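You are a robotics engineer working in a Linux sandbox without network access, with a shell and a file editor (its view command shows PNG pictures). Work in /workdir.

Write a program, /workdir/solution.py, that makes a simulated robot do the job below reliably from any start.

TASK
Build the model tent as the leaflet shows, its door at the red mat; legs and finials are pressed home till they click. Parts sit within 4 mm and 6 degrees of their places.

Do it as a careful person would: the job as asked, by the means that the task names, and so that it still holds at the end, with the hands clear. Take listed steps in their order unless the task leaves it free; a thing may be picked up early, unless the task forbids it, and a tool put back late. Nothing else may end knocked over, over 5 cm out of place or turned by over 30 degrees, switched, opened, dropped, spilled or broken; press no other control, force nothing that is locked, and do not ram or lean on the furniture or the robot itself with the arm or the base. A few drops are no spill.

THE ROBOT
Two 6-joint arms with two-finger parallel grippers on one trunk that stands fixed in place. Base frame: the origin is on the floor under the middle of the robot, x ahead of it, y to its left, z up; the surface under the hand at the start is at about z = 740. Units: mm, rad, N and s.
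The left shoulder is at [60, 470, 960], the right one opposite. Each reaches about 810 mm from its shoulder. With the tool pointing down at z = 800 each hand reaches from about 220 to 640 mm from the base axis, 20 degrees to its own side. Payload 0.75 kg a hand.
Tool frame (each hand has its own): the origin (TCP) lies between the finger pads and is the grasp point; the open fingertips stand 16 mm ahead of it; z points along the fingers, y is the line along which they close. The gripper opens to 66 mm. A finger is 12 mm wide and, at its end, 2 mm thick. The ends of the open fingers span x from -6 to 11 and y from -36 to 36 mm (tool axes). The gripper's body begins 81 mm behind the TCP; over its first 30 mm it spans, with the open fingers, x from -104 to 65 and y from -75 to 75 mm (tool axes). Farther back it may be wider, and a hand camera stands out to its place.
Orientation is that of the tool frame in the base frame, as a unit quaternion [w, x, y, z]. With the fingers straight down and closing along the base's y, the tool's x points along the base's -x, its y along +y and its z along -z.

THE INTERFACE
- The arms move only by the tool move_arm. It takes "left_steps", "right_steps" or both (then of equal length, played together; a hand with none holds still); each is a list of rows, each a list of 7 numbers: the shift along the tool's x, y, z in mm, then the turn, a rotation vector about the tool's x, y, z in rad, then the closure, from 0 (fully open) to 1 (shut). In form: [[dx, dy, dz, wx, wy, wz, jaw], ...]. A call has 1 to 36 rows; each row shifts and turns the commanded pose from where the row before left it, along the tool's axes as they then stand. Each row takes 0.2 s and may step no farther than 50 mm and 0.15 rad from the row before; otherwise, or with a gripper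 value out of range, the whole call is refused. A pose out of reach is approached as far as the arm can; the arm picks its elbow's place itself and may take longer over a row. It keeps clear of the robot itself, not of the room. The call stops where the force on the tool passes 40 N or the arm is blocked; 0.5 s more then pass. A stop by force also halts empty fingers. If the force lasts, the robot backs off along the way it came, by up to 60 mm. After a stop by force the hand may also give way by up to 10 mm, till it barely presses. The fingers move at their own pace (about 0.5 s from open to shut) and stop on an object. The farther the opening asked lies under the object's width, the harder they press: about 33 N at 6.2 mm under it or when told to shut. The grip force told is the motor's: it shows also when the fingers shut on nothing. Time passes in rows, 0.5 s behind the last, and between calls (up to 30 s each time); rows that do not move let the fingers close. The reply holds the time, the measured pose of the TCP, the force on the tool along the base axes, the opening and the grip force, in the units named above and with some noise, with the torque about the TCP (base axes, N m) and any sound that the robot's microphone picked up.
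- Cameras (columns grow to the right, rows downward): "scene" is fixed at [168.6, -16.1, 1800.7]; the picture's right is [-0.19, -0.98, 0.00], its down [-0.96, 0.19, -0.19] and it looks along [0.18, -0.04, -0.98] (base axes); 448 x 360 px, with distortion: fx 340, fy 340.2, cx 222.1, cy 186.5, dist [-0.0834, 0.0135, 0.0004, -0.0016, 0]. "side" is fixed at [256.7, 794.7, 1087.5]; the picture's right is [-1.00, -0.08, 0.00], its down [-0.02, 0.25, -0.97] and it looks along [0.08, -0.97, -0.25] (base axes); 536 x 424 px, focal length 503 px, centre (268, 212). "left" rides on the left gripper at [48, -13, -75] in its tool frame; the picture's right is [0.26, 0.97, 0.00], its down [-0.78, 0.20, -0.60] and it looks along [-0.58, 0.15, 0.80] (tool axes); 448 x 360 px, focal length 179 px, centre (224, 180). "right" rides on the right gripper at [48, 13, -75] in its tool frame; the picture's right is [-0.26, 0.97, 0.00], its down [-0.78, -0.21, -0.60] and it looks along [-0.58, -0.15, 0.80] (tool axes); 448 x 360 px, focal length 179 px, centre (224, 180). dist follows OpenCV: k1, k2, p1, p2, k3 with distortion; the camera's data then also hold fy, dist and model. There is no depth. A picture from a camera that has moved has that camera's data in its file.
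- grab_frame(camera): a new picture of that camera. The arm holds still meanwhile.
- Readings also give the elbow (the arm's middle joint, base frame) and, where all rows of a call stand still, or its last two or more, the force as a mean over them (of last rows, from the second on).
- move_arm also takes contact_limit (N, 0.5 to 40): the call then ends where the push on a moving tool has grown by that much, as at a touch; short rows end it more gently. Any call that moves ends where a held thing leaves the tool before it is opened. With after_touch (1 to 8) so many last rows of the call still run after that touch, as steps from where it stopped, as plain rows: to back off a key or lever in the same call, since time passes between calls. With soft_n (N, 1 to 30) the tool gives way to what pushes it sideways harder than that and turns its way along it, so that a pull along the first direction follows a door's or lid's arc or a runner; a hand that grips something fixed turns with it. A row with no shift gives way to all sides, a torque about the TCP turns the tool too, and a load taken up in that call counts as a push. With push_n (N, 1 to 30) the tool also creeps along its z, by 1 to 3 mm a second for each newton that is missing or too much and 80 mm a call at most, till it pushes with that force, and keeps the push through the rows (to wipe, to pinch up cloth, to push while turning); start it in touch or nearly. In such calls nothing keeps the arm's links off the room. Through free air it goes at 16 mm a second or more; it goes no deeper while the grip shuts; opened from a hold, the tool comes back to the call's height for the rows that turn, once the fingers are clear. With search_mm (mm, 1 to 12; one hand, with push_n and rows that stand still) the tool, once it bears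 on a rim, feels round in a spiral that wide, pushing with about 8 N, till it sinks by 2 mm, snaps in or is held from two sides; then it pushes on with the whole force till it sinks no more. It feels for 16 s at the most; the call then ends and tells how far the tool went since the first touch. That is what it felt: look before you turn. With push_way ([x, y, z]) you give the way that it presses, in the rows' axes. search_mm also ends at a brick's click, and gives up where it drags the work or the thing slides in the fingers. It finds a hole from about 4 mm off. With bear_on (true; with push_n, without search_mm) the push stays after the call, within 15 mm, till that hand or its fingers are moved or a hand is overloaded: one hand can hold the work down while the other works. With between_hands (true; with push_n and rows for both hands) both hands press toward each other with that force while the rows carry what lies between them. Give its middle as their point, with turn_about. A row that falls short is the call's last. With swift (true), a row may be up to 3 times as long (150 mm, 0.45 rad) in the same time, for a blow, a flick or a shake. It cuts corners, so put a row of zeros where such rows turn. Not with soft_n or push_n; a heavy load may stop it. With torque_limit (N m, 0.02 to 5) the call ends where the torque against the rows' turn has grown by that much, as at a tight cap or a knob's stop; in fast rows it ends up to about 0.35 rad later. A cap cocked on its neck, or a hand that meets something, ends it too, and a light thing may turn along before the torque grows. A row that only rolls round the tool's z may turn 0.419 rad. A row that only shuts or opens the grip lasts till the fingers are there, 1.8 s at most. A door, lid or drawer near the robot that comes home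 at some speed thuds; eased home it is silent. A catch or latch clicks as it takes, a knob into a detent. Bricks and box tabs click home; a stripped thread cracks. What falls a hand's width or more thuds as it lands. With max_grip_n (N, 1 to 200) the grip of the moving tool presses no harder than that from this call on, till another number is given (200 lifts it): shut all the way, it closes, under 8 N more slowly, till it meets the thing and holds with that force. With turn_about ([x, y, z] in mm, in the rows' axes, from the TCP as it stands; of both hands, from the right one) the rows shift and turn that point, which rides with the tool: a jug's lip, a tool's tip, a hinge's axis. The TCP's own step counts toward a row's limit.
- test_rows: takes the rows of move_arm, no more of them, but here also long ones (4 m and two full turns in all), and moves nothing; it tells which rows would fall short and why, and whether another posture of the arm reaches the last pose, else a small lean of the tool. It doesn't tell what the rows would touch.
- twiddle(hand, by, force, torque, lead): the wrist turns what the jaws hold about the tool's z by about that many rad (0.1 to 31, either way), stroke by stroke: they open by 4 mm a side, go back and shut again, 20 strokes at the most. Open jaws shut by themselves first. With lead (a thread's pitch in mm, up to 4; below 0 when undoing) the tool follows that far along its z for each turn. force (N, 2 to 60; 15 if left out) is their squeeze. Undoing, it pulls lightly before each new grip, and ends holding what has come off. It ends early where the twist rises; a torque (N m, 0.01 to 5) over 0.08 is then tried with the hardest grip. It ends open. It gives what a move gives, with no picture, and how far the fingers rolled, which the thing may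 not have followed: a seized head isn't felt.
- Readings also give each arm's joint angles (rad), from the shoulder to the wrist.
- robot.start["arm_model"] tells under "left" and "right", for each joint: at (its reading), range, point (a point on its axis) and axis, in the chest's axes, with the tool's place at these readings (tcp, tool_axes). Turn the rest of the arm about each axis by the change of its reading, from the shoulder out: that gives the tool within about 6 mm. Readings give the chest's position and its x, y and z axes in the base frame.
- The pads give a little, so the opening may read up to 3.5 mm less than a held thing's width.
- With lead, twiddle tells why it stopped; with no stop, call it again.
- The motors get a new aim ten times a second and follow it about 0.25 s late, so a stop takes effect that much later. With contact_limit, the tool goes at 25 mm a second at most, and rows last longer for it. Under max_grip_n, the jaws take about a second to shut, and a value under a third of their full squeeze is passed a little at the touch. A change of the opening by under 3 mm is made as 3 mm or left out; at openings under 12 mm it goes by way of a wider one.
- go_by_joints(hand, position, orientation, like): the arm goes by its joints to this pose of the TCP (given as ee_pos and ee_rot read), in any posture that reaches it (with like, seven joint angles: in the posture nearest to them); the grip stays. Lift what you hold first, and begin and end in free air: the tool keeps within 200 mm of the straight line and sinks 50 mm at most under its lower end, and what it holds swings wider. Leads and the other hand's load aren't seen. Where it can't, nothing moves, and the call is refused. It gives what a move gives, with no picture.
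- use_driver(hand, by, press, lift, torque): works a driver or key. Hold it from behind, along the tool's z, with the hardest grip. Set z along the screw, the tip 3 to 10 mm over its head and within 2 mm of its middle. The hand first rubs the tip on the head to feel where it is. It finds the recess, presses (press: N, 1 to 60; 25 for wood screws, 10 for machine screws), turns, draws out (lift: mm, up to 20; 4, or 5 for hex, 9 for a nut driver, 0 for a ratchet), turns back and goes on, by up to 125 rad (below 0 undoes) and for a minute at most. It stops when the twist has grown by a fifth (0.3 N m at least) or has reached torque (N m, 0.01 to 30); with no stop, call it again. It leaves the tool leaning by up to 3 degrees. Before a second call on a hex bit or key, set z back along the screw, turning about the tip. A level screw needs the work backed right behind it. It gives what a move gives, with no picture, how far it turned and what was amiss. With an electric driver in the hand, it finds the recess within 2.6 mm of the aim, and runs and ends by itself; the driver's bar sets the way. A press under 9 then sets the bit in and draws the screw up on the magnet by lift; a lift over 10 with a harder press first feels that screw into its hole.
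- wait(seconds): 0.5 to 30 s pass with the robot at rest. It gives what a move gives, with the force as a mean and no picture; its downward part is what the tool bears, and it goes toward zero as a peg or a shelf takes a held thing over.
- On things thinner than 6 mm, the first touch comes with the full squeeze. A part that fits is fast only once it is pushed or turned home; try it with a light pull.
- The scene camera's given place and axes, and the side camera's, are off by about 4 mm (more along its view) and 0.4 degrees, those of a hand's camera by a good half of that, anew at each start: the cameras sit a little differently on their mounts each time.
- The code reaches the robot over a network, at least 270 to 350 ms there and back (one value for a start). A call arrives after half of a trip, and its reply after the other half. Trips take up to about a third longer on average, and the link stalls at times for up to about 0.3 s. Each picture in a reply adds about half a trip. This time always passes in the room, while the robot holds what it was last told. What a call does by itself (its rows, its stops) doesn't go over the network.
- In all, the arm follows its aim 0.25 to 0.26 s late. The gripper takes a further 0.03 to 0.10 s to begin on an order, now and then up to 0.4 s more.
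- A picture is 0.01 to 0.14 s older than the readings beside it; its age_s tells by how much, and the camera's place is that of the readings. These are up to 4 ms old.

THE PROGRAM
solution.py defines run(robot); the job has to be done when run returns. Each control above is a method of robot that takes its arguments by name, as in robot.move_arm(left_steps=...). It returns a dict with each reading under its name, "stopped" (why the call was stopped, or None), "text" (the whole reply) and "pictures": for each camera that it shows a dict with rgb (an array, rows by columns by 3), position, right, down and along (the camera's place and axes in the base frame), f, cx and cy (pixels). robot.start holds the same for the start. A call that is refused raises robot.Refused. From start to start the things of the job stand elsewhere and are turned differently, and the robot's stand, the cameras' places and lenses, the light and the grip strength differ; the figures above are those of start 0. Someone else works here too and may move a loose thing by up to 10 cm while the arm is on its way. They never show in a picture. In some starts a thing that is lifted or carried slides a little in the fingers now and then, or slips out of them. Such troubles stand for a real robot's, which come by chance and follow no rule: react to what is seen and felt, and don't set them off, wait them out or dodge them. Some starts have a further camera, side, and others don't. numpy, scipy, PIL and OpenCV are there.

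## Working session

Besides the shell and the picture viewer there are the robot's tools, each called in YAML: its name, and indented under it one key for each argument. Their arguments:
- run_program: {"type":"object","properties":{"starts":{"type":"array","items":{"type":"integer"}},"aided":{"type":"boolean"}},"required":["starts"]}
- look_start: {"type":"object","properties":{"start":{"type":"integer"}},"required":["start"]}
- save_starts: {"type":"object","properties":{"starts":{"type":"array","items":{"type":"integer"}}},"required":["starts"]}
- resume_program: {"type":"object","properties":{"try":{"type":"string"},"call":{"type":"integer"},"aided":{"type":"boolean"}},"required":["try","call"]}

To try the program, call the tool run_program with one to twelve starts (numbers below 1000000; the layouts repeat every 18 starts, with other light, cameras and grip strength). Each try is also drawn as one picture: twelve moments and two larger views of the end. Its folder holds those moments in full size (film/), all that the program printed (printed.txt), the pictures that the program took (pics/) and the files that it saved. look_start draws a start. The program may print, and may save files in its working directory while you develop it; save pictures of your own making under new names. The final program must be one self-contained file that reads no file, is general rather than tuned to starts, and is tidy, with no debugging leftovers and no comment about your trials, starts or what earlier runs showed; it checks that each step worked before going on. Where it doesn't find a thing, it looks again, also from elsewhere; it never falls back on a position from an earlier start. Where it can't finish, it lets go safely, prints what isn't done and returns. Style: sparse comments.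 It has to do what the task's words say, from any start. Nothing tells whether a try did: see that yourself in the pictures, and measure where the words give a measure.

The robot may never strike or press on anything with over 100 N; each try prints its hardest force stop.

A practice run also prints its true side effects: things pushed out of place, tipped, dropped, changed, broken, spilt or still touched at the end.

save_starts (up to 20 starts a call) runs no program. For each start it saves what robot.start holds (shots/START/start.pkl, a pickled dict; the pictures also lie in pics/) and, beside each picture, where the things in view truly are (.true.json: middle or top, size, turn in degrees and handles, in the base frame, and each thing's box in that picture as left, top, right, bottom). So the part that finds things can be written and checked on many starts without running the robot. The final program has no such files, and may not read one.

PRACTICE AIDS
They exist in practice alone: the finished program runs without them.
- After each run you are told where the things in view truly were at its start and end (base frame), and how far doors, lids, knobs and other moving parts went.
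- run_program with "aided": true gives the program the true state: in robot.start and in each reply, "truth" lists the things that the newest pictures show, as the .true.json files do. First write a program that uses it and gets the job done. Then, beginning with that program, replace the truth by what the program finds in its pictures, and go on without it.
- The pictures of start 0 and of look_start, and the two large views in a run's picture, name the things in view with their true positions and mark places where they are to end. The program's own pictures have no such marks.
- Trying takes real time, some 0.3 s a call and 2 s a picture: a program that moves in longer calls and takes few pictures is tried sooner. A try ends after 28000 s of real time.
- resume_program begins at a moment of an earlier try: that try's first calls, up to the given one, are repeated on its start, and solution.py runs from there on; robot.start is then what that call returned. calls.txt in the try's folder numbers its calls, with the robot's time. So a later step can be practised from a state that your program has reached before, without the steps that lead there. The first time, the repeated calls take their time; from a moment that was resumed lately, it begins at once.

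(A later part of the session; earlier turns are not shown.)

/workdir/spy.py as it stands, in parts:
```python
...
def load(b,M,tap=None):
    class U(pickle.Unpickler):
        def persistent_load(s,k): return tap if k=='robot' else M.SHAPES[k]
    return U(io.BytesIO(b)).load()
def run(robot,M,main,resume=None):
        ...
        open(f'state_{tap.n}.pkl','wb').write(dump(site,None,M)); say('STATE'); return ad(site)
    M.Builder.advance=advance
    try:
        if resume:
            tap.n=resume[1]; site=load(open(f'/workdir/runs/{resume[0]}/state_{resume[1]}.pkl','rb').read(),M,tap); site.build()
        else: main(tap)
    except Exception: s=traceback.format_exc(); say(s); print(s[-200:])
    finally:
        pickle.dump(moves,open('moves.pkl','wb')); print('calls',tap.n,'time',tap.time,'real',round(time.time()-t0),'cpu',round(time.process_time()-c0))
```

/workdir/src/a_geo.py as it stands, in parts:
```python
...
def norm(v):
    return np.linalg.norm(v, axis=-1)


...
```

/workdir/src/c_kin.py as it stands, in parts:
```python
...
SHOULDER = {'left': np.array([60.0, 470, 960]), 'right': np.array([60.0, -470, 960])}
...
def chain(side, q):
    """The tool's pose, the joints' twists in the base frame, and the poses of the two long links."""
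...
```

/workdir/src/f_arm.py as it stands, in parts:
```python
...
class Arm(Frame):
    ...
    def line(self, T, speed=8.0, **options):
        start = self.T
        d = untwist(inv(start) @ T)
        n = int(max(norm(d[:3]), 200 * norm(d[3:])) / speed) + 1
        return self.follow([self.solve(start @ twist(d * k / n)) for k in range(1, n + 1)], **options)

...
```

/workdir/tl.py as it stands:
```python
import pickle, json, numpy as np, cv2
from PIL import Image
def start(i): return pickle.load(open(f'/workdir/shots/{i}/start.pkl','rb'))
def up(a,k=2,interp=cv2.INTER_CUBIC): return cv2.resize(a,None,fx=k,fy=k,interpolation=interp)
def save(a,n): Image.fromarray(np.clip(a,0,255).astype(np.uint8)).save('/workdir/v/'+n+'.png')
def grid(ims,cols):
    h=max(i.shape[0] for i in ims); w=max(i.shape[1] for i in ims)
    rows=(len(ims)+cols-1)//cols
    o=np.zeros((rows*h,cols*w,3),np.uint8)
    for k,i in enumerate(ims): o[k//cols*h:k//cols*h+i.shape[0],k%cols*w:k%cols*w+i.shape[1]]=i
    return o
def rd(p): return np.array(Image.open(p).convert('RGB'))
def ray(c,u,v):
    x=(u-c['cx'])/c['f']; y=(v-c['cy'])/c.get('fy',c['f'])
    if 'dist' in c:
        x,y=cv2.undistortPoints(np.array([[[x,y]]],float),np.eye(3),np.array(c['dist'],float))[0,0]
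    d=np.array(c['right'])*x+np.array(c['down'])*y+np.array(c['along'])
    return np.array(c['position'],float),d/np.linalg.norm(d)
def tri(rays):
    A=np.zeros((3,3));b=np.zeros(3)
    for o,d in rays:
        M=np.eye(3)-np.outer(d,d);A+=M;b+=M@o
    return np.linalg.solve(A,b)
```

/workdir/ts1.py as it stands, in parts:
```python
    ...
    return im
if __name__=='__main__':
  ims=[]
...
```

run_program:
  starts: [13,14]
  aided: true

```text
start 13: the program ran to its end; ended at 346 s after 155 calls; force stops 0; side effects: none; picture: runs/015_start13/film.png
truly, at the start (base frame, mm): model base middle [467.0, -21.0, 757.0], turned -94.0 degrees; end wall middle [434.0, -271.0, 791.0], turned -84.0 degrees; end wall middle [472.0, -268.0, 791.0], turned -84.0 degrees; door wall middle [510.0, -264.0, 791.0], turned -84.0 degrees; window wall middle [548.0, -260.0, 791.0], turned -84.0 degrees; gable frame middle [300.0, 258.0, 788.0], turned 7.0 degrees; gable frame middle [351.0, 264.0, 788.0], turned 7.0 degrees; ridge pole middle [380.0, -384.0, 746.0], turned -94.0 degrees; striped roof middle [568.0, 359.0, 778.0], turned -19.0 degrees; tent leg middle [301.0, 64.0, 800.0], turned -79.0 degrees; tent leg middle [309.0, 23.0, 800.0], turned -79.0 degrees; tent leg middle [317.0, -18.0, 800.0], turned -79.0 degrees; tent leg middle [325.0, -59.0, 800.0], turned -79.0 degrees; finial middle [284.0, -148.0, 748.0], turned -91.0 degrees; finial middle [337.0, -191.0, 748.0], turned 158.0 degrees; gable holder middle [325.0, 261.0, 751.0], turned -83.0 degrees
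truly, at the end (base frame, mm): model base middle [467.0, -21.0, 757.0], turned -94.0 degrees; end wall middle [436.0, -271.0, 791.0], turned -85.0 degrees; end wall middle [460.0, -111.0, 796.0], turned -4.0 degrees; door wall middle [511.0, -264.0, 791.0], turned -85.0 degrees; window wall middle [529.0, -25.0, 796.0], turned -94.0 degrees; gable frame middle [300.0, 258.0, 788.0], turned 7.0 degrees; gable frame middle [351.0, 264.0, 788.0], turned 7.0 degrees; ridge pole middle [380.0, -384.0, 746.0], turned -94.0 degrees; striped roof middle [568.0, 359.0, 778.0], turned -19.0 degrees; tent leg middle [534.0, 64.0, 805.0], turned 24.0 degrees; tent leg middle [414.0, 73.0, 805.0], turned -18.0 degrees; tent leg middle [401.0, -107.0, 805.0], turned 55.0 degrees; tent leg middle [521.0, -115.0, 805.0], turned 176.0 degrees; finial middle [284.0, -148.0, 748.0], turned -91.0 degrees; finial middle [337.0, -191.0, 748.0], turned 158.0 degrees; wall holder middle [492.0, -265.0, 752.0], turned -85.0 degrees
                                              ~~^^^^^^
  File "/workdir/src/i_build.py", line 130, in advance
    raise Setback(f'no grip for the {slot.kind}')
a_geo.Setback: no grip for the end wall

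calls 155 time 345.1 real 333 cpu 19

start 14: the program ran to its end; ended at 793 s after 351 calls; force stops 0; side effects: st finial1 is still touched; picture: runs/015_start14/film.png
truly, at the start (base frame, mm): model base middle [432.0, -8.0, 757.0], turned -174.0 degrees; end wall middle [416.0, -287.0, 791.0], turned -99.0 degrees; end wall middle [454.0, -293.0, 791.0], turned -99.0 degrees; door wall middle [491.0, -299.0, 791.0], turned -99.0 degrees; window wall middle [529.0, -305.0, 791.0], turned -99.0 degrees; gable frame middle [250.0, 208.0, 788.0], turned -3.0 degrees; gable frame middle [302.0, 206.0, 788.0], turned -3.0 degrees; ridge pole middle [357.0, -258.0, 746.0], turned -86.0 degrees; striped roof middle [468.0, 279.0, 778.0], turned -107.0 degrees; tent leg middle [227.0, 57.0, 800.0], turned -80.0 degrees; tent leg middle [235.0, 15.0, 800.0], turned -80.0 degrees; tent leg middle [242.0, -26.0, 800.0], turned -80.0 degrees; tent leg middle [249.0, -68.0, 800.0], turned -80.0 degrees; finial middle [257.0, -293.0, 748.0], turned -120.0 degrees; finial middle [630.0, -310.0, 748.0], turned 90.0 degrees; wall holder middle [472.0, -296.0, 752.0], turned -99.0 degrees
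truly, at the end (base frame, mm): model base middle [432.0, -8.0, 757.0], turned -174.0 degrees; end wall middle [343.0, -18.0, 796.0], turned -84.0 degrees; end wall middle [522.0, 2.0, 796.0], turned -84.0 degrees; door wall middle [427.0, 51.0, 806.0], turned -174.0 degrees; window wall middle [437.0, -68.0, 796.0], turned -174.0 degrees; gable frame middle [342.0, -18.0, 879.0], turned -174.0 degrees; gable frame middle [521.0, 1.0, 879.0], turned 6.0 degrees; ridge pole middle [431.0, -9.0, 896.0], turned 6.0 degrees; striped roof middle [431.0, -7.0, 883.0], turned 6.0 degrees; tent leg middle [516.0, 61.0, 805.0], turned 20.0 degrees; tent leg middle [337.0, 42.0, 805.0], turned 38.0 degrees; tent leg middle [349.0, -77.0, 805.0], turned 9.0 degrees; tent leg middle [528.0, -59.0, 805.0], turned 157.0 degrees; finial middle [256.0, -292.0, 748.0], turned 164.0 degrees; finial middle [521.0, 1.0, 931.0], turned -113.0 degrees; leaflet middle [734.0, 50.0, 873.0], turned -83.0 degrees
g
    try: return f(site,*a,**k)
                ~^^^^^^^^^^^^^
  File "/workdir/src/i_build.py", line 101, in seat
    raise Setback('the part does not go in')
a_geo.Setback: the part does not go in

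calls 351 time 793.1 real 843 cpu 35
```

```bash
cd /workdir; cat > lg.sh <<'E'
#!/bin/bash
# lg.sh run from to
awk -v a=$2 -v b=$3 '$1+0>=a && $1+0<=b && $1 ~ /^[0-9]+$/' runs/$1*/log.txt | grep -v -E "STATE|^ +3 +put" | sed -E 's/ real=[0-9]+ cpu=[0-9]+//; s/ +/ /g; s/\[ /[/g; s/ \]/]/g; s/true-in-base/T/; s/-0\. /0 /g; s/\. / /g; s/\.\]/]/g; s/ base\[[^]]*\][-0-9.]*$//' | cut -c1-${4:-200}
E
chmod +x lg.sh; grep -E "PICK|SEAT|SETB|!" runs/015_start14/log.txt | sed -E 's/ real=.*//; s/(left|right)_mean[^/]*//g' | cut -c1-110
```

```text
   5 PICK right leg [-0. -0. 83.] tilt20 t=5
  17 SEAT right ('leg', -90, 60) t=38
  24   ! None heard: snap
  28 PICK left leg [ 0. -1. 83.] tilt15 t=62
  44 SEAT left ('leg', -90, -60) t=102
  53   ! None heard: snap
  57 PICK left leg [ 3.  1. 82.] tilt0 t=128
  66 SEAT left ('leg', 90, -60) t=147
  85   ! None heard: snap
  89 PICK right leg [-3.  1. 82.] tilt0 t=189
 101 SEAT right ('leg', 90, 60) t=225
 108   ! None heard: snap
 112 PICK right end wall [17. -0. 82.] tilt35 t=248
 121 SEAT right ('end wall', -90, 0) t=268
 137 PICK right window wall [-2.  0. 82.] tilt5 t=302
 146 SEAT right ('window wall', 0, 60) t=323
 161 PICK right end wall [-2.  0. 82.] tilt5 t=352
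 174 SEAT right ('end wall', 90, 0) t=377
 185 PICK right door wall [21. -0. 83.] tilt25 t=403
 194 SEAT right ('door wall', 0, -60) t=424
 208   ! None right hand out of reach, approached as far as the arm can: row 1 (row 1: the arm can't take that
 210 PICK left gable frame [-0. -2. 51.] tilt35 t=459
 224 SEAT left ('gable frame', -90, 0) t=496
 240 PICK left gable frame [ 1.  4. 51.] tilt5 t=528
 250 SEAT left ('gable frame', 90, 0) t=553
 264 PICK right ridge pole [29.  0. 16.] tilt10 t=582
 280 SEAT right ('ridge pole', 0, 0) t=622
 292 PICK left roof [16. -0. 79.] tilt25 t=650
 303 SEAT left ('roof', 0, 0) t=683
 317 PICK right finial [-7.  0. 14.] tilt80 t=713
 335 SEAT right ('finial', -90, 0) t=760
 351 SETBACK in seat the part does not go in
```

View /workdir/runs/015_start14/film.png

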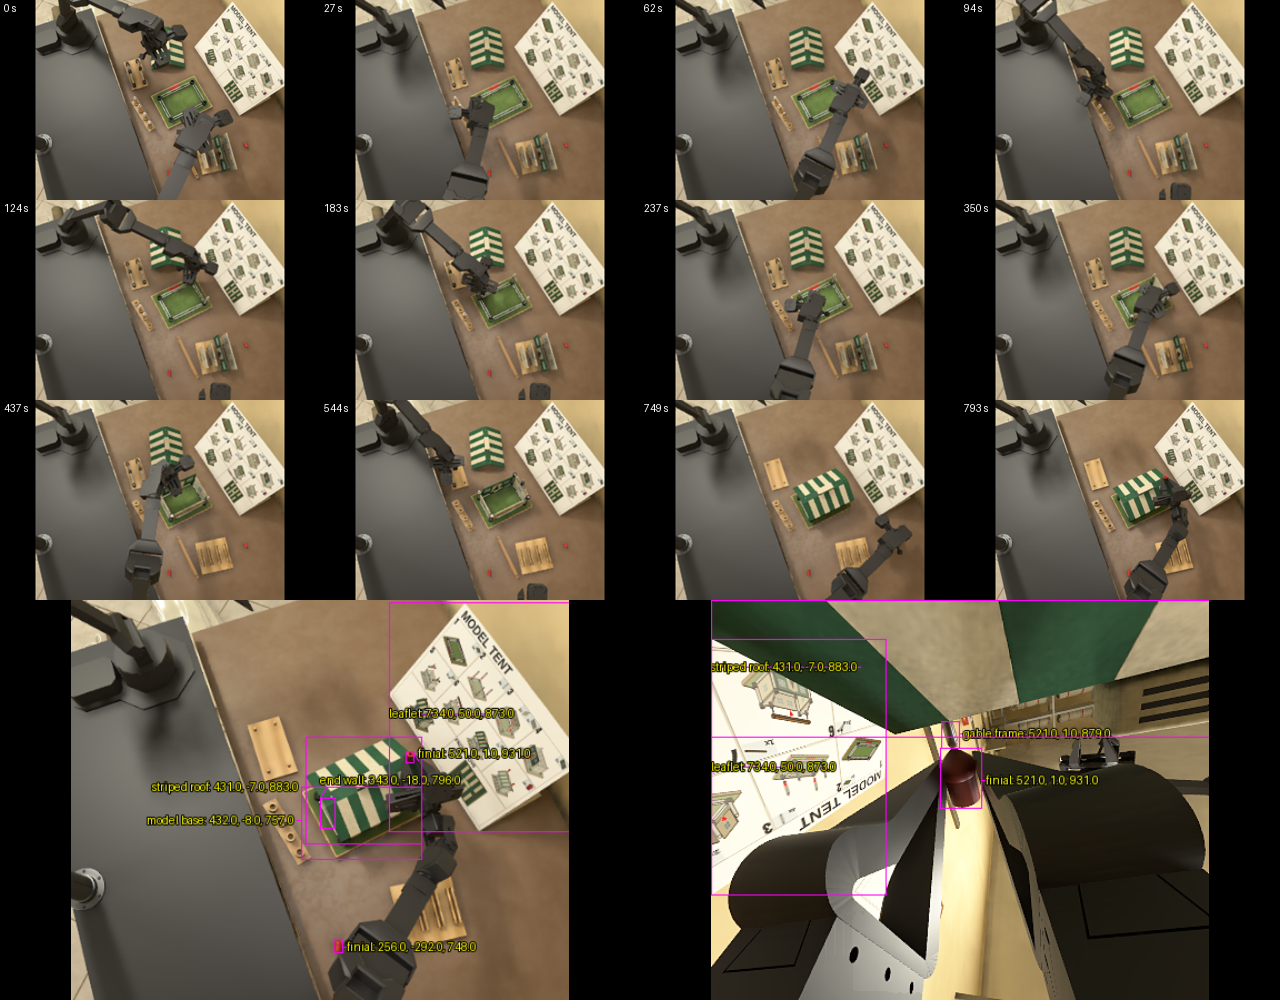

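```bash
cd /workdir; ./lg.sh 015_start14 112 136 170; ./lg.sh 015_start14 192 209 170
```

```text
 112 look r base1001/56 leg58/71 | leg[-0.6 -0.5 0.2]t0/0 T[89.5 60.3 65] est[90.2 59.9 65.1] yaw3 tilt0 foot15
 112 PICK right end wall [17 0 82] tilt35 t=248
 112 SWING right [450 -311 877] tilt35 t=248
 114 look r wall233/53 end 148/69 base278/60 | end wall[-1.1 -0.6 0.1]t0/0
 115 line [-1.4 -0.3 -26.8] miss [0.3 -0.2 2.1] rot [-0.1 -0.1 -0.4] F [2 0 2] o 19.6
 116 look r wall333/50 end 173/59 base209/60 | end wall[-1 -0.6 0.1]t0/0
 117 line [0.6 0 -24.2] miss [-0.3 -0.7 1.1] rot [-0.2 -0.1 -0.5] F [1 0 1] o 19.6
 118 look r wall385/45 end 201/49 base136/58 | end wall[-0.9 -0.6 0.1]t0/0
 120 line [0 0 35] miss [-0.4 -1.7 0.8] rot [-0.4 -0.2 0] F [-1 0 -3] o 2.8
 121 look r base187/58 end 178/35 | end wall[0 0.6 1.3]t1/1
 121 SEAT right ('end wall', -90, 0) t=268
 121 SWING right [504 -19 875] tilt35 t=268
 124 look r base864/60 end 178/25 | end wall[-0.7 1.3 0.7]t1/1 T[-67.5 -1.3 87] est[-66.7 -3.4 87.7] yaw-86 tilt1 foot46
 125 line [23 -1.1 -1.6] miss [1.4 -2.7 -5.1] rot [-0.5 0.6 -0.3] F [-11 -9 0] o 2.8
 126 look r base639/61 end 84/34 | end wall[-0.1 1.6 0.6]t1/1 T[-90 4.9 80] est[-89.8 2.6 80.6] yaw-87 tilt1 foot39
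 127 line [-0.5 2.3 2.3] miss [0.2 -0.7 -5] rot [-0.3 0.4 0.1] F [10 8 -1] o 2.8
 128 look r base635/62 end 87/34 | end wall[-0.5 1.8 0.4]t1/1 T[-89.2 2.8 78] est[-88.6 0.3 78.3] yaw-86 tilt1 foot37
 129 line [0.9 0.2 1.6] miss [-0.3 -0.6 -2.9] rot [-0.2 0.4 0.2] F [2 3 -1] o 2.8
 130 look r base633/62 end 87/35 | end wall[-0.7 0.9 0.8]t1/1 T[-89.3 1.8 77] est[-88.5 0.1 77.7] yaw-86 tilt1 foot36
 131 line [1.1 0.1 -8.7] miss [-0.3 0.8 1.4] rot [0.2 0 0.1] F [-2 -2 5] o 2.8
 132 line [0.3 -0.8 -14.4] miss [2.4 2 12.9] rot [1.3 -0.4 -0.4] F [7 2 15] o 3.0
 133 push [0 0 -4] at [1.5 2.6 12.5] rot [1.3 -0.4 -0.5] F [7 7 16]
 134 look r base590/64 end 62/33 | end wall[-0.8 2.5 0.5]t1/2 T[-91.5 -1 69] est[-90.7 -4.2 69.4] yaw-87 tilt2 foot27
 136 line [0 0 40] miss [-0.1 -1.8 -6.6] rot [-0.5 0.7 -0.2] F [-2 -1 -3] o 19.8
 193 line [0 0 35] miss [0.2 -0.9 1.6] rot [-0.2 -0.5 -0.3] F [-2 0 -4] o 2.8
 194 look r door298/62 base100/52 fini32/28 | door wall[-1.3 0.5 -0.5]t1/1
 194 SEAT right ('door wall', 0, -60) t=424
 194 SWING right [406 29 926] tilt25 t=424
 197 look r base582/62 door299/71 | door wall[1.5 0.2 -1.2]t1/2 T[5.1 -39.7 138] est[4 -40.1 136.8] yaw0 tilt2 foot94
 198 line [1.3 19.6 -51.2] miss [0.4 1.3 -4] rot [-0.2 0.6 0.2] F [-3 -8 0] o 2.8
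 199 look r base525/61 door296/70 | door wall[1.6 0.1 -0.8]t1/1 T[0.9 -61.4 83] est[-0.1 -61.9 82.2] yaw0 tilt1 foot41
 200 line [-0.4 -1.9 0.6] miss [0.2 1.2 -6.1] rot [-0.2 0.1 0.2] F [6 12 -1] o 2.8
 201 look r base527/62 door299/68 | door wall[1.8 0.2 -0.6]t0/1 T[1 -60.4 78] est[-0.3 -61 77.3] yaw0 tilt1 foot37
 202 line [-0.3 -1.1 2.6] miss [-0.3 -0.2 -5] rot [-0.2 0.2 0.1] F [6 12 -1] o 2.8
 203 look r base573/60 door300/63 | door wall[1 0.1 -1.5]t0/1 T[1.1 -59.4 77] est[0.7 -60 75.4] yaw0 tilt1 foot35
 204 line [0.6 0 -6.5] miss [3.2 0.1 1] rot [0.1 -0.6 0.1] F [3 2 6] o 2.8
 205 line [-3.2 -0.1 -14] miss [6.2 0.3 9.9] rot [0.9 -0.8 0] F [2 -3 12] o 2.8
 206 push [0 0 -4] at [6.3 -1.2 9.7] rot [1 -0.4 -0.6] F [2 0 16]
 207 look r base570/60 door298/37 | door wall[6 -0.3 0.4]t1/8 T[-0.8 -59.2 66] est[-6.2 -58.9 66.3] yaw0 tilt8 foot15
 208 ! None right hand out of reach, approached as far as the arm can: row 1 (row 1: the arm can't take that pose from this posture; short by 0.0 mm and 0.07 rad)
 209 line [0 0 30] miss [-10.6 -7.1 -15.5] rot [1.6 -0.4 0.2] F [1 1 -3] o 19.8
```

```bash
cd /workdir; ./lg.sh 015_start14 222 342 150 | grep -v SWING
```

```text
 223 line [0 0 35] miss [1 0.1 3.2] rot [-0.2 -0.4 -0.2] F [-1 0 -4] o 14.5
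 224 look l base213/63 gabl242/60 | gable frame[0.8 1.1 0.5]t2/1
 224 SEAT left ('gable frame', -90, 0) t=496
 227 look l base224/69 gabl243/56 | gable frame[-0.8 -0.3 1.1]t1/2 T[-88.5 -0.2 164] est[-87.3 -0.8 165.1] yaw0 tilt2 foot124
 228 line [2.7 -0.3 -1.6] miss [-0.6 0.5 -2.9] rot [0.5 0.4 -0.2] F [1 -2 1] o 14.5
 229 look l base242/69 gabl241/58 | gable frame[-0.6 -0.6 1.5]t1/2 T[-89.6 -1.1 159] est[-88.5 -1.4 160.4] yaw0 tilt2 foot118
 230 line [1.6 -1.1 0] miss [-1 0.9 -7.6] rot [0.7 0.4 0.1] F [2 -2 2] o 14.5
 231 look l base276/69 gabl241/58 | gable frame[-1 0 1]t1/2 T[-89.6 -1.1 152] est[-88.1 -1.9 152.9] yaw0 tilt2 foot111
 232 line [2 -1.6 4.6] miss [-1.2 0.7 -3.9] rot [0.4 0.5 -0.2] F [-3 2 0] o 14.5
 233 look l base270/69 gabl243/57 | gable frame[-0.8 -0.4 1.6]t1/3 T[-89.6 -1.1 152] est[-88.2 -1.6 153.6] yaw0 tilt3 foot111
 234 line [1.8 -1.3 -7.1] miss [-0.3 1.3 -2.3] rot [0.2 0.5 -0] F [-3 3 0] o 14.5
 235 line [0.3 -1.3 -4.7] miss [0.2 0.4 2.2] rot [0.1 0.3 0.1] F [1 1 2] o 14.5
 236 push [0 0 -4] at [-0.2 -0.1 0.5] rot [0 0.1 0.2] F [-3 2 6]
 237 look l base326/66 gabl245/45 | gable frame[-0.4 -0.4 0.9]t0/1 T[-89.5 -0.1 139] est[-88.6 -0.5 139.9] yaw0 tilt1 foot100
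 239 line [0 0 30] miss [-0.8 0.4 -10.9] rot [0.5 0.9 -0] F [0 0 -2] o 32.4
 240 look l base310/68 gabl232/59 | gable frame[0.5 -0.8 0.6]t1/1 T[-89.5 0.1 139] est[-89.3 0.1 139.5] yaw0 tilt1 foot100
 240 PICK left gable frame [1 4 51] tilt5 t=528
 243 look l gabl126/83 gabl171/73 base132/68 | gable frame[-0.1 0.5 0.6]t0/0
 244 line [-0.4 -0.2 -26.1] miss [0.1 -1 1.3] rot [-0.4 0 0.1] F [0 -2 2] o 32.4
 245 look l gabl132/80 gabl202/72 base61/60 | gable frame[-0.1 0.6 0.6]t0/0
 246 line [0.9 -0.2 -23.2] miss [0 -1 1.1] rot [-0.5 0.1 0.2] F [1 -1 2] o 32.4
 247 look l gabl137/78 gabl221/74 base19/53 | gable frame[-0.1 0.6 0.7]t0/0
 249 line [0 0 35] miss [-0.3 -2.3 2.5] rot [-0.7 0.2 -0.1] F [0 0 -4] o 14.5
 250 look l gabl219/73 base125/67 | gable frame[0 0.7 0.8]t1/1
 250 SEAT left ('gable frame', 90, 0) t=553
 253 look l base573/66 door28/15 gabl218/60 | gable frame[0.9 0 0.4]t1/1 T[89.4 -1 165] est[88.9 -1.7 165.4] yaw0 tilt1 foot126
 254 line [-0.9 -1.7 -1.9] miss [-0.7 1.1 -3.7] rot [0.3 0.4 0.1] F [5 -9 1] o 14.5
 255 look l base598/66 gabl215/54 | gable frame[0.6 -0.3 0.5]t1/1 T[90.3 -1.1 159] est[90.3 -1.6 159.4] yaw0 tilt1 foot120
 256 line [0.4 -1.5 1] miss [-0.4 0.4 0.6] rot [0 0.2 0.1] F [0 0 -2] o 14.5
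 257 look l base593/67 gabl213/59 | gable frame[0.8 0.1 -0.1]t0/0 T[90.4 -0.1 161] est[90.2 -0.9 160.9] yaw0 tilt0 foot122
 258 line [0.2 -0.8 -14.4] miss [-0.1 -0.1 -0.1] rot [0.2 0 0.1] F [1 -2 2] o 14.5
 259 line [0.1 0.1 -6.9] miss [0 -0.4 -0.2] rot [0.1 -0.1 0.1] F [1 -1 6] o 14.5
 260 push [0 0 -4] at [0.1 -0.5 -0.3] rot [-0.1 -0.1 0.2] F [2 -2 12]
 261 look l base523/67 gabl215/55 | gable frame[0.4 0.4 0.4]t0/0 T[89.6 1 139] est[89.6 -0.1 139.4] yaw0 tilt0 foot100
 263 line [0 0 30] miss [0.3 0.1 -4.9] rot [0.2 0.2 -0.2] F [0 1 -3] o 31.5
 264 look l base520/65 door41/13 gabl204/63 | gable frame[0.2 0.3 0.4]t0/0 T[89.6 1 139] est[89.8 -0.1 139.4] yaw0 tilt0 foot100
 264 PICK right ridge pole [29 0 16] tilt10 t=582
 269 look r base308/57 ridg202/76 | ridge pole[-0.8 -1.1 0.2]t0/0
 270 line [0.2 -1.3 -25] miss [0.3 1.4 0.7] rot [0.1 -0.4 0.1] F [-4 -3 2] o 31.7
 271 look r base302/51 ridg249/72 | ridge pole[-0.8 -1.1 0.2]t0/0
 272 line [0.3 -1.6 -22.8] miss [2.8 1.9 1.8] rot [0.5 -0.7 -0.1] F [-2 -1 2] o 31.7
 273 look r base277/48 ridg264/63 | ridge pole[-0.8 -1.1 0.2]t0/0
 274 line [-1.9 -1.9 -1.6] miss [-1 0.1 0.2] rot [0 0.4 -0.2] F [-2 -3 1] o 31.7
 275 look r base285/47 ridg277/55 | ridge pole[-0.8 -1.1 0.2]t0/0
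 276 line [1.7 0 -0.3] miss [1.3 0.1 0.4] rot [0.1 -0.3 -0.1] F [-2 -3 2] o 31.7
 277 look r base287/45 ridg275/58 | ridge pole[-0.8 -1.1 0.1]t0/0
 279 line [0 0 35] miss [-0.4 1 1.9] rot [0.3 -0.1 -0.1] F [1 0 -4] o 14.7
 280 look r base200/54 ridg245/68 | ridge pole[-1 0 -0.1]t1/0
 280 SEAT right ('ridge pole', 0, 0) t=622
 283 look r base341/55 door211/32 ridg226/60 | ridge pole[-0.7 -0.9 1.2]t0/1 T[3 -0.3 197] est[4 -0.2 198.2] yaw0 tilt1 foot189
 284 line [3.9 0.4 -4.1] miss [1.2 -0.3 -0.6] rot [0 0.1 0] F [-2 -3 0] o 14.7
 285 look r base375/56 door202/28 ridg224/61 | ridge pole[-0.3 -0.4 0.8]t0/1 T[-0.9 1.1 193] est[-0.4 0.8 193.8] yaw0 tilt1 foot185
 286 line [-0.5 0.8 -16.5] miss [-1.7 -0.6 -4.8] rot [-0.6 0.2 -0.1] F [3 3 2] o 14.7
 287 line [1.7 0.6 -15.7] miss [1 0 0.1] rot [-0.1 0 -0.4] F [5 6 13] o 14.7
 288 push [0 0 -4] at [0 -0.5 -0] rot [0 0 -0.3] F [7 10 14]
 289 look r base306/50 door238/26 ridg196/59 | ridge pole[-0.5 -0.7 1.2]t0/0 T[0.1 1 156] est[0.9 0.9 157.2] yaw0 tilt0 foot150
 291 line [0 0 30] miss [-1.1 -0.6 -4.2] rot [-0.6 0.4 0.6] F [-2 -2 -4] o 31.7
 292 look r base366/55 door214/28 ridg165/62 | ridge pole[-0.1 0.4 0.5]t0/0 T[0.1 1 156] est[0.1 0.2 156.5] yaw0 tilt0 foot150
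 292 PICK left roof [16 0 79] tilt25 t=650
 296 look l roof647/76 base139/70 | roof[0.2 -0.7 0.3]t0/0
 297 line [-1.4 -1.7 -23.4] miss [1.1 0.3 0.9] rot [0 -0.2 0.1] F [1 -1 3] o 39.6
 298 look l roof690/75 base123/72 | roof[0.2 -0.7 0.2]t0/0
 299 line [-0.3 -1 -22.9] miss [1.2 0.2 1.2] rot [0 -0.3 0.1] F [1 0 2] o 39.6
 300 look l roof718/74 base97/71 | roof[0.3 -0.7 0.2]t0/0
 302 line [0 0 35] miss [-0.7 -0.2 -2.6] rot [0.3 0.4 0] F [0 -1 -5] o 23.0
 303 look l roof665/73 | roof[0.5 -0.6 0.4]t0/0
 303 SEAT left ('roof', 0, 0) t=683
 306 look l roof669/72 | roof[0.3 -1.4 0.4]t1/1 T[1.9 -1.2 172] est[1.6 -0.5 172.4] yaw0 tilt1 foot132
 307 line [1 -0.1 -4.6] miss [-1.4 -0.3 -7.5] rot [0.5 0.6 0.1] F [6 -10 0] o 23.0
 308 look l roof664/72 fini26/30 | roof[0 -1.4 0.3]t1/1 T[1.9 -1.2 160] est[1.9 -0.5 160.3] yaw0 tilt1 foot120
 309 line [1.6 0.1 4.6] miss [-0.5 -0.1 -5.9] rot [0.4 0.5 -0.1] F [4 -8 -1] o 23.0
 310 look l roof665/72 fini26/32 | roof[0 -1.4 0.9]t1/1 T[0.9 -1.1 158] est[1 -0.4 158.8] yaw0 tilt1 foot119
 311 line [0.6 0 -8] miss [0.9 0.6 -2.1] rot [0.2 0.3 0.1] F [6 -10 -0] o 23.0
 312 line [-0.9 -0.6 -5.9] miss [0.5 0.8 1] rot [0.1 0.2 0] F [5 -10 0] o 23.0
 313 push [0 0 -4] at [-0.8 0.6 0.9] rot [0 0.3 0.1] F [-2 4 6]
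 314 look l roof662/73 | roof[-0.1 -1 0.9]t0/0 T[0.9 -1.1 143] est[1 -0.7 143.8] yaw0 tilt0 foot105
 316 line [0 0 30] miss [-0.4 0.3 -0.9] rot [0.3 0.3 -0.2] F [-5 10 -2] o 40.0
 317 look l roof670/76 fini33/33 | roof[1 -1.5 0.5]t0/0 T[1.9 -1.2 143] est[0.1 -0.1 143.4] yaw0 tilt0 foot105
 317 PICK right finial [-7 0 14] tilt80 t=713
 322 look r wall304/28 base156/50 wind34/32 fini47/20 | finial[-0.3 1.9 0.2]t86/86
 323 line [2 -0.3 -20.3] miss [-3.4 -1.8 -3.3] rot [-0.4 1.2 -0.2] F [-9 -4 1] o 31.7
 324 look r wall207/26 base136/40 fini59/21 | finial[-0.3 1.9 0.2]t86/86
 325 line [4.2 1.7 3.5] miss [-1.7 1.2 -3.5] rot [-0.1 0.5 -0.3] F [2 -1 -1] o 31.7
 326 look r wall193/27 base142/43 fini58/22 | finial[-0.3 1.9 0.2]t86/86
 327 line [2.5 -1 3.3] miss [1.1 -1.9 -2.5] rot [0 -0.3 -0.3] F [14 4 -2] o 31.7
 328 look r wall163/28 base132/43 fini56/18 | finial[-0.3 1.9 0.2]t86/86
 329 line [-0.2 2 -19.4] miss [0.4 0.5 3.5] rot [-0.2 -0.2 0.1] F [-8 -3 2] o 31.7
 330 look r base105/39 wall81/25 fini65/17 | finial[-0.3 1.9 0.2]t86/86
 331 line [0.4 -0.6 -3.5] miss [0.5 0.2 2.1] rot [0 -0.1 0.2] F [-9 -3 1] o 31.7
 332 look r base105/39 wall74/26 fini65/17 | finial[-0.3 1.9 0.2]t86/86
 334 line [0 0 35] miss [-2.3 -0.8 -8.1] rot [-0.2 0.7 -0] F [-2 0 -3] o 15.2
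 335 look r wall285/29 base83/58 fini57/26 | finial[-1.3 0.4 0.7]t86/87
 335 SEAT right ('finial', -90, 0) t=760
 337 look r fini58/29 | finial[0.2 -0.2 1.8]t1/172 T[-88.3 1.8 204] est[-89 1.4 205.7] yaw60 tilt172 foot189
 338 line [0.9 1.5 -4.3] miss [0.2 -2.6 -0.5] rot [-0.7 -0.1 -0.4] F [-5 -3 1] o 15.2
 339 look r fini59/27 | finial[1 0.4 2]t1/172 T[-88.2 2.8 200] est[-89.8 2 201.9] yaw60 tilt172 foot185
 340 line [0.1 1.9 -3.5] miss [1.3 -0.5 0.1] rot [-0.4 -0.1 -0.3] F [-5 -3 2] o 15.2
 341 look r fini62/28 | finial[0.8 -0.1 2]t0/172 T[-89.4 0.9 198] est[-90.8 0.5 199.9] yaw60 tilt172 foot183
 342 line [-0.8 0.4 -15.5] miss [1.6 -1 6] rot [0.5 -0.2 -0.5] F [-2 -2 6] o 15.2
```

```bash
cd /workdir; cat > fr1.py <<'E'
import pickle,numpy as np,sys,glob,re
sys.path.insert(0,'src')
from c_kin import *
from tl import save
np.set_printoptions(precision=1,suppress=True,linewidth=200)
def data(pat):
    D=[]
    for f in sorted(glob.glob(pat)):
        m=pickle.load(open(f,'rb')); prev={}
        lines={int(l.split()[0]) for l in open(f.replace('moves.pkl','log.txt')) if ' line ' in l}
        for n,side,qa,q,F,tq,held,st,text in m:
            if side in prev and n in lines and not st and not prev[side][2] and F[2]<4:
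                T,J,_=chain(side,q); tau=-J.T@np.r_[F,np.array(tq)*1000+np.cross(T[:3,3],F)]/1000
                D.append(dict(run=f.split('/')[1],side=side,n=n,q=q,dq=q-prev[side][0],e=qa-q,e0=prev[side][1],tau=tau,held=held,T=T))
            prev[side]=(q,qa-q,st)
    return D
if __name__=='__main__':
    D=data('runs/01[45]*/moves.pkl'); print(len(D))
    import cv2
    im=np.full((600,1500,3),255,np.uint8)
    for d in D:
        for j in range(6):
            x=np.arcsinh(d['dq'][j]*1000/2)*45+250+500*(j%3); y=150+300*(j//3)-(d['e'][j]*1000+(20 if j==1 else 0))*(4 if j in(1,2) else 8)
            r=(norm(d['T'][:2,3]-SHOULDER[d['side']][:2])-400)/350
            cv2.circle(im,(int(x),int(y)),2,(int(255*np.clip(r,0,1)),150*(d['side']=='left'),int(255*np.clip(1-r,0,1))),-1)
    for j in range(6):
        cv2.line(im,(250+500*(j%3),300*(j//3)+10),(250+500*(j%3),300*(j//3)+290),(0,0,0)); cv2.line(im,(20+500*(j%3),300*(j//3)+150),(480+500*(j%3),300*(j//3)+150),(0,0,0))
    save(im,'a')
E
python3 fr1.py
```

```text
Traceback (most recent call last):
  File "/workdir/fr1.py", line 18, in <module>
    D=data('runs/01[45]*/moves.pkl'); print(len(D))
  File "/workdir/fr1.py", line 10, in data
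    lines={int(l.split()[0]) for l in open(f.replace('moves.pkl','log.txt')) if ' line ' in l}
           ~~~^^^^^^^^^^^^^^
ValueError: invalid literal for int() with base 10: 'File'
```

View /workdir/v/a.png

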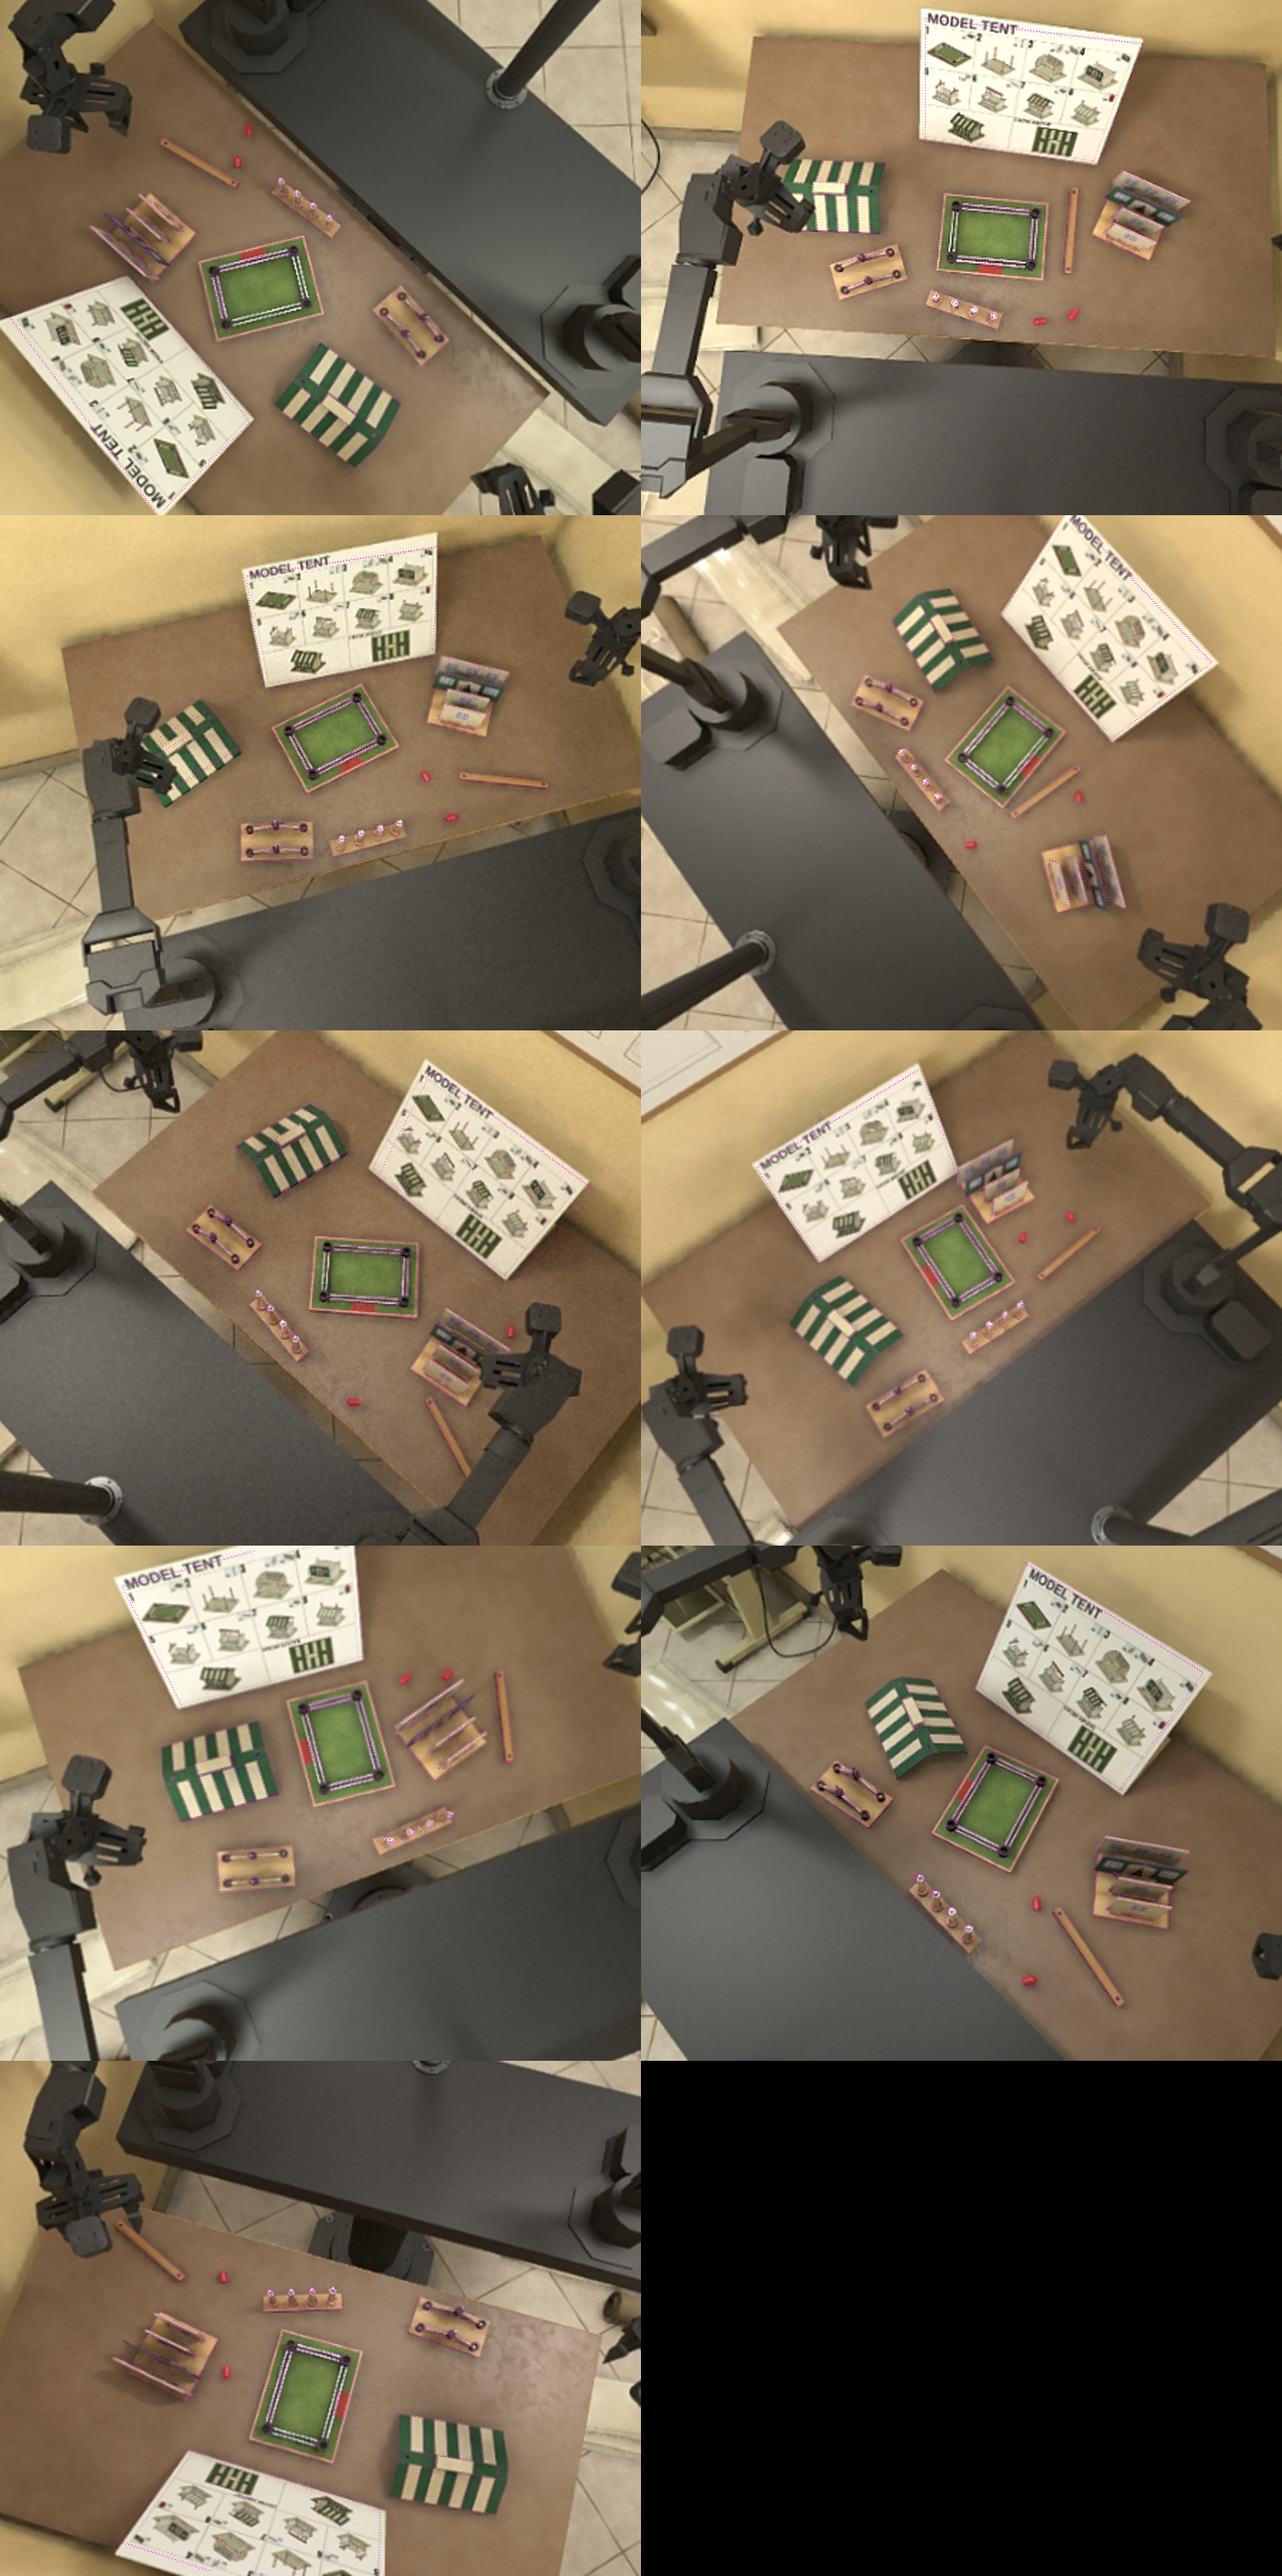

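```bash
cd /workdir; sed -i "s/ if ' line ' in l}/ if ' line [' in l}/" fr1.py; rm v/a.png; python3 fr1.py
```

```text
183
```

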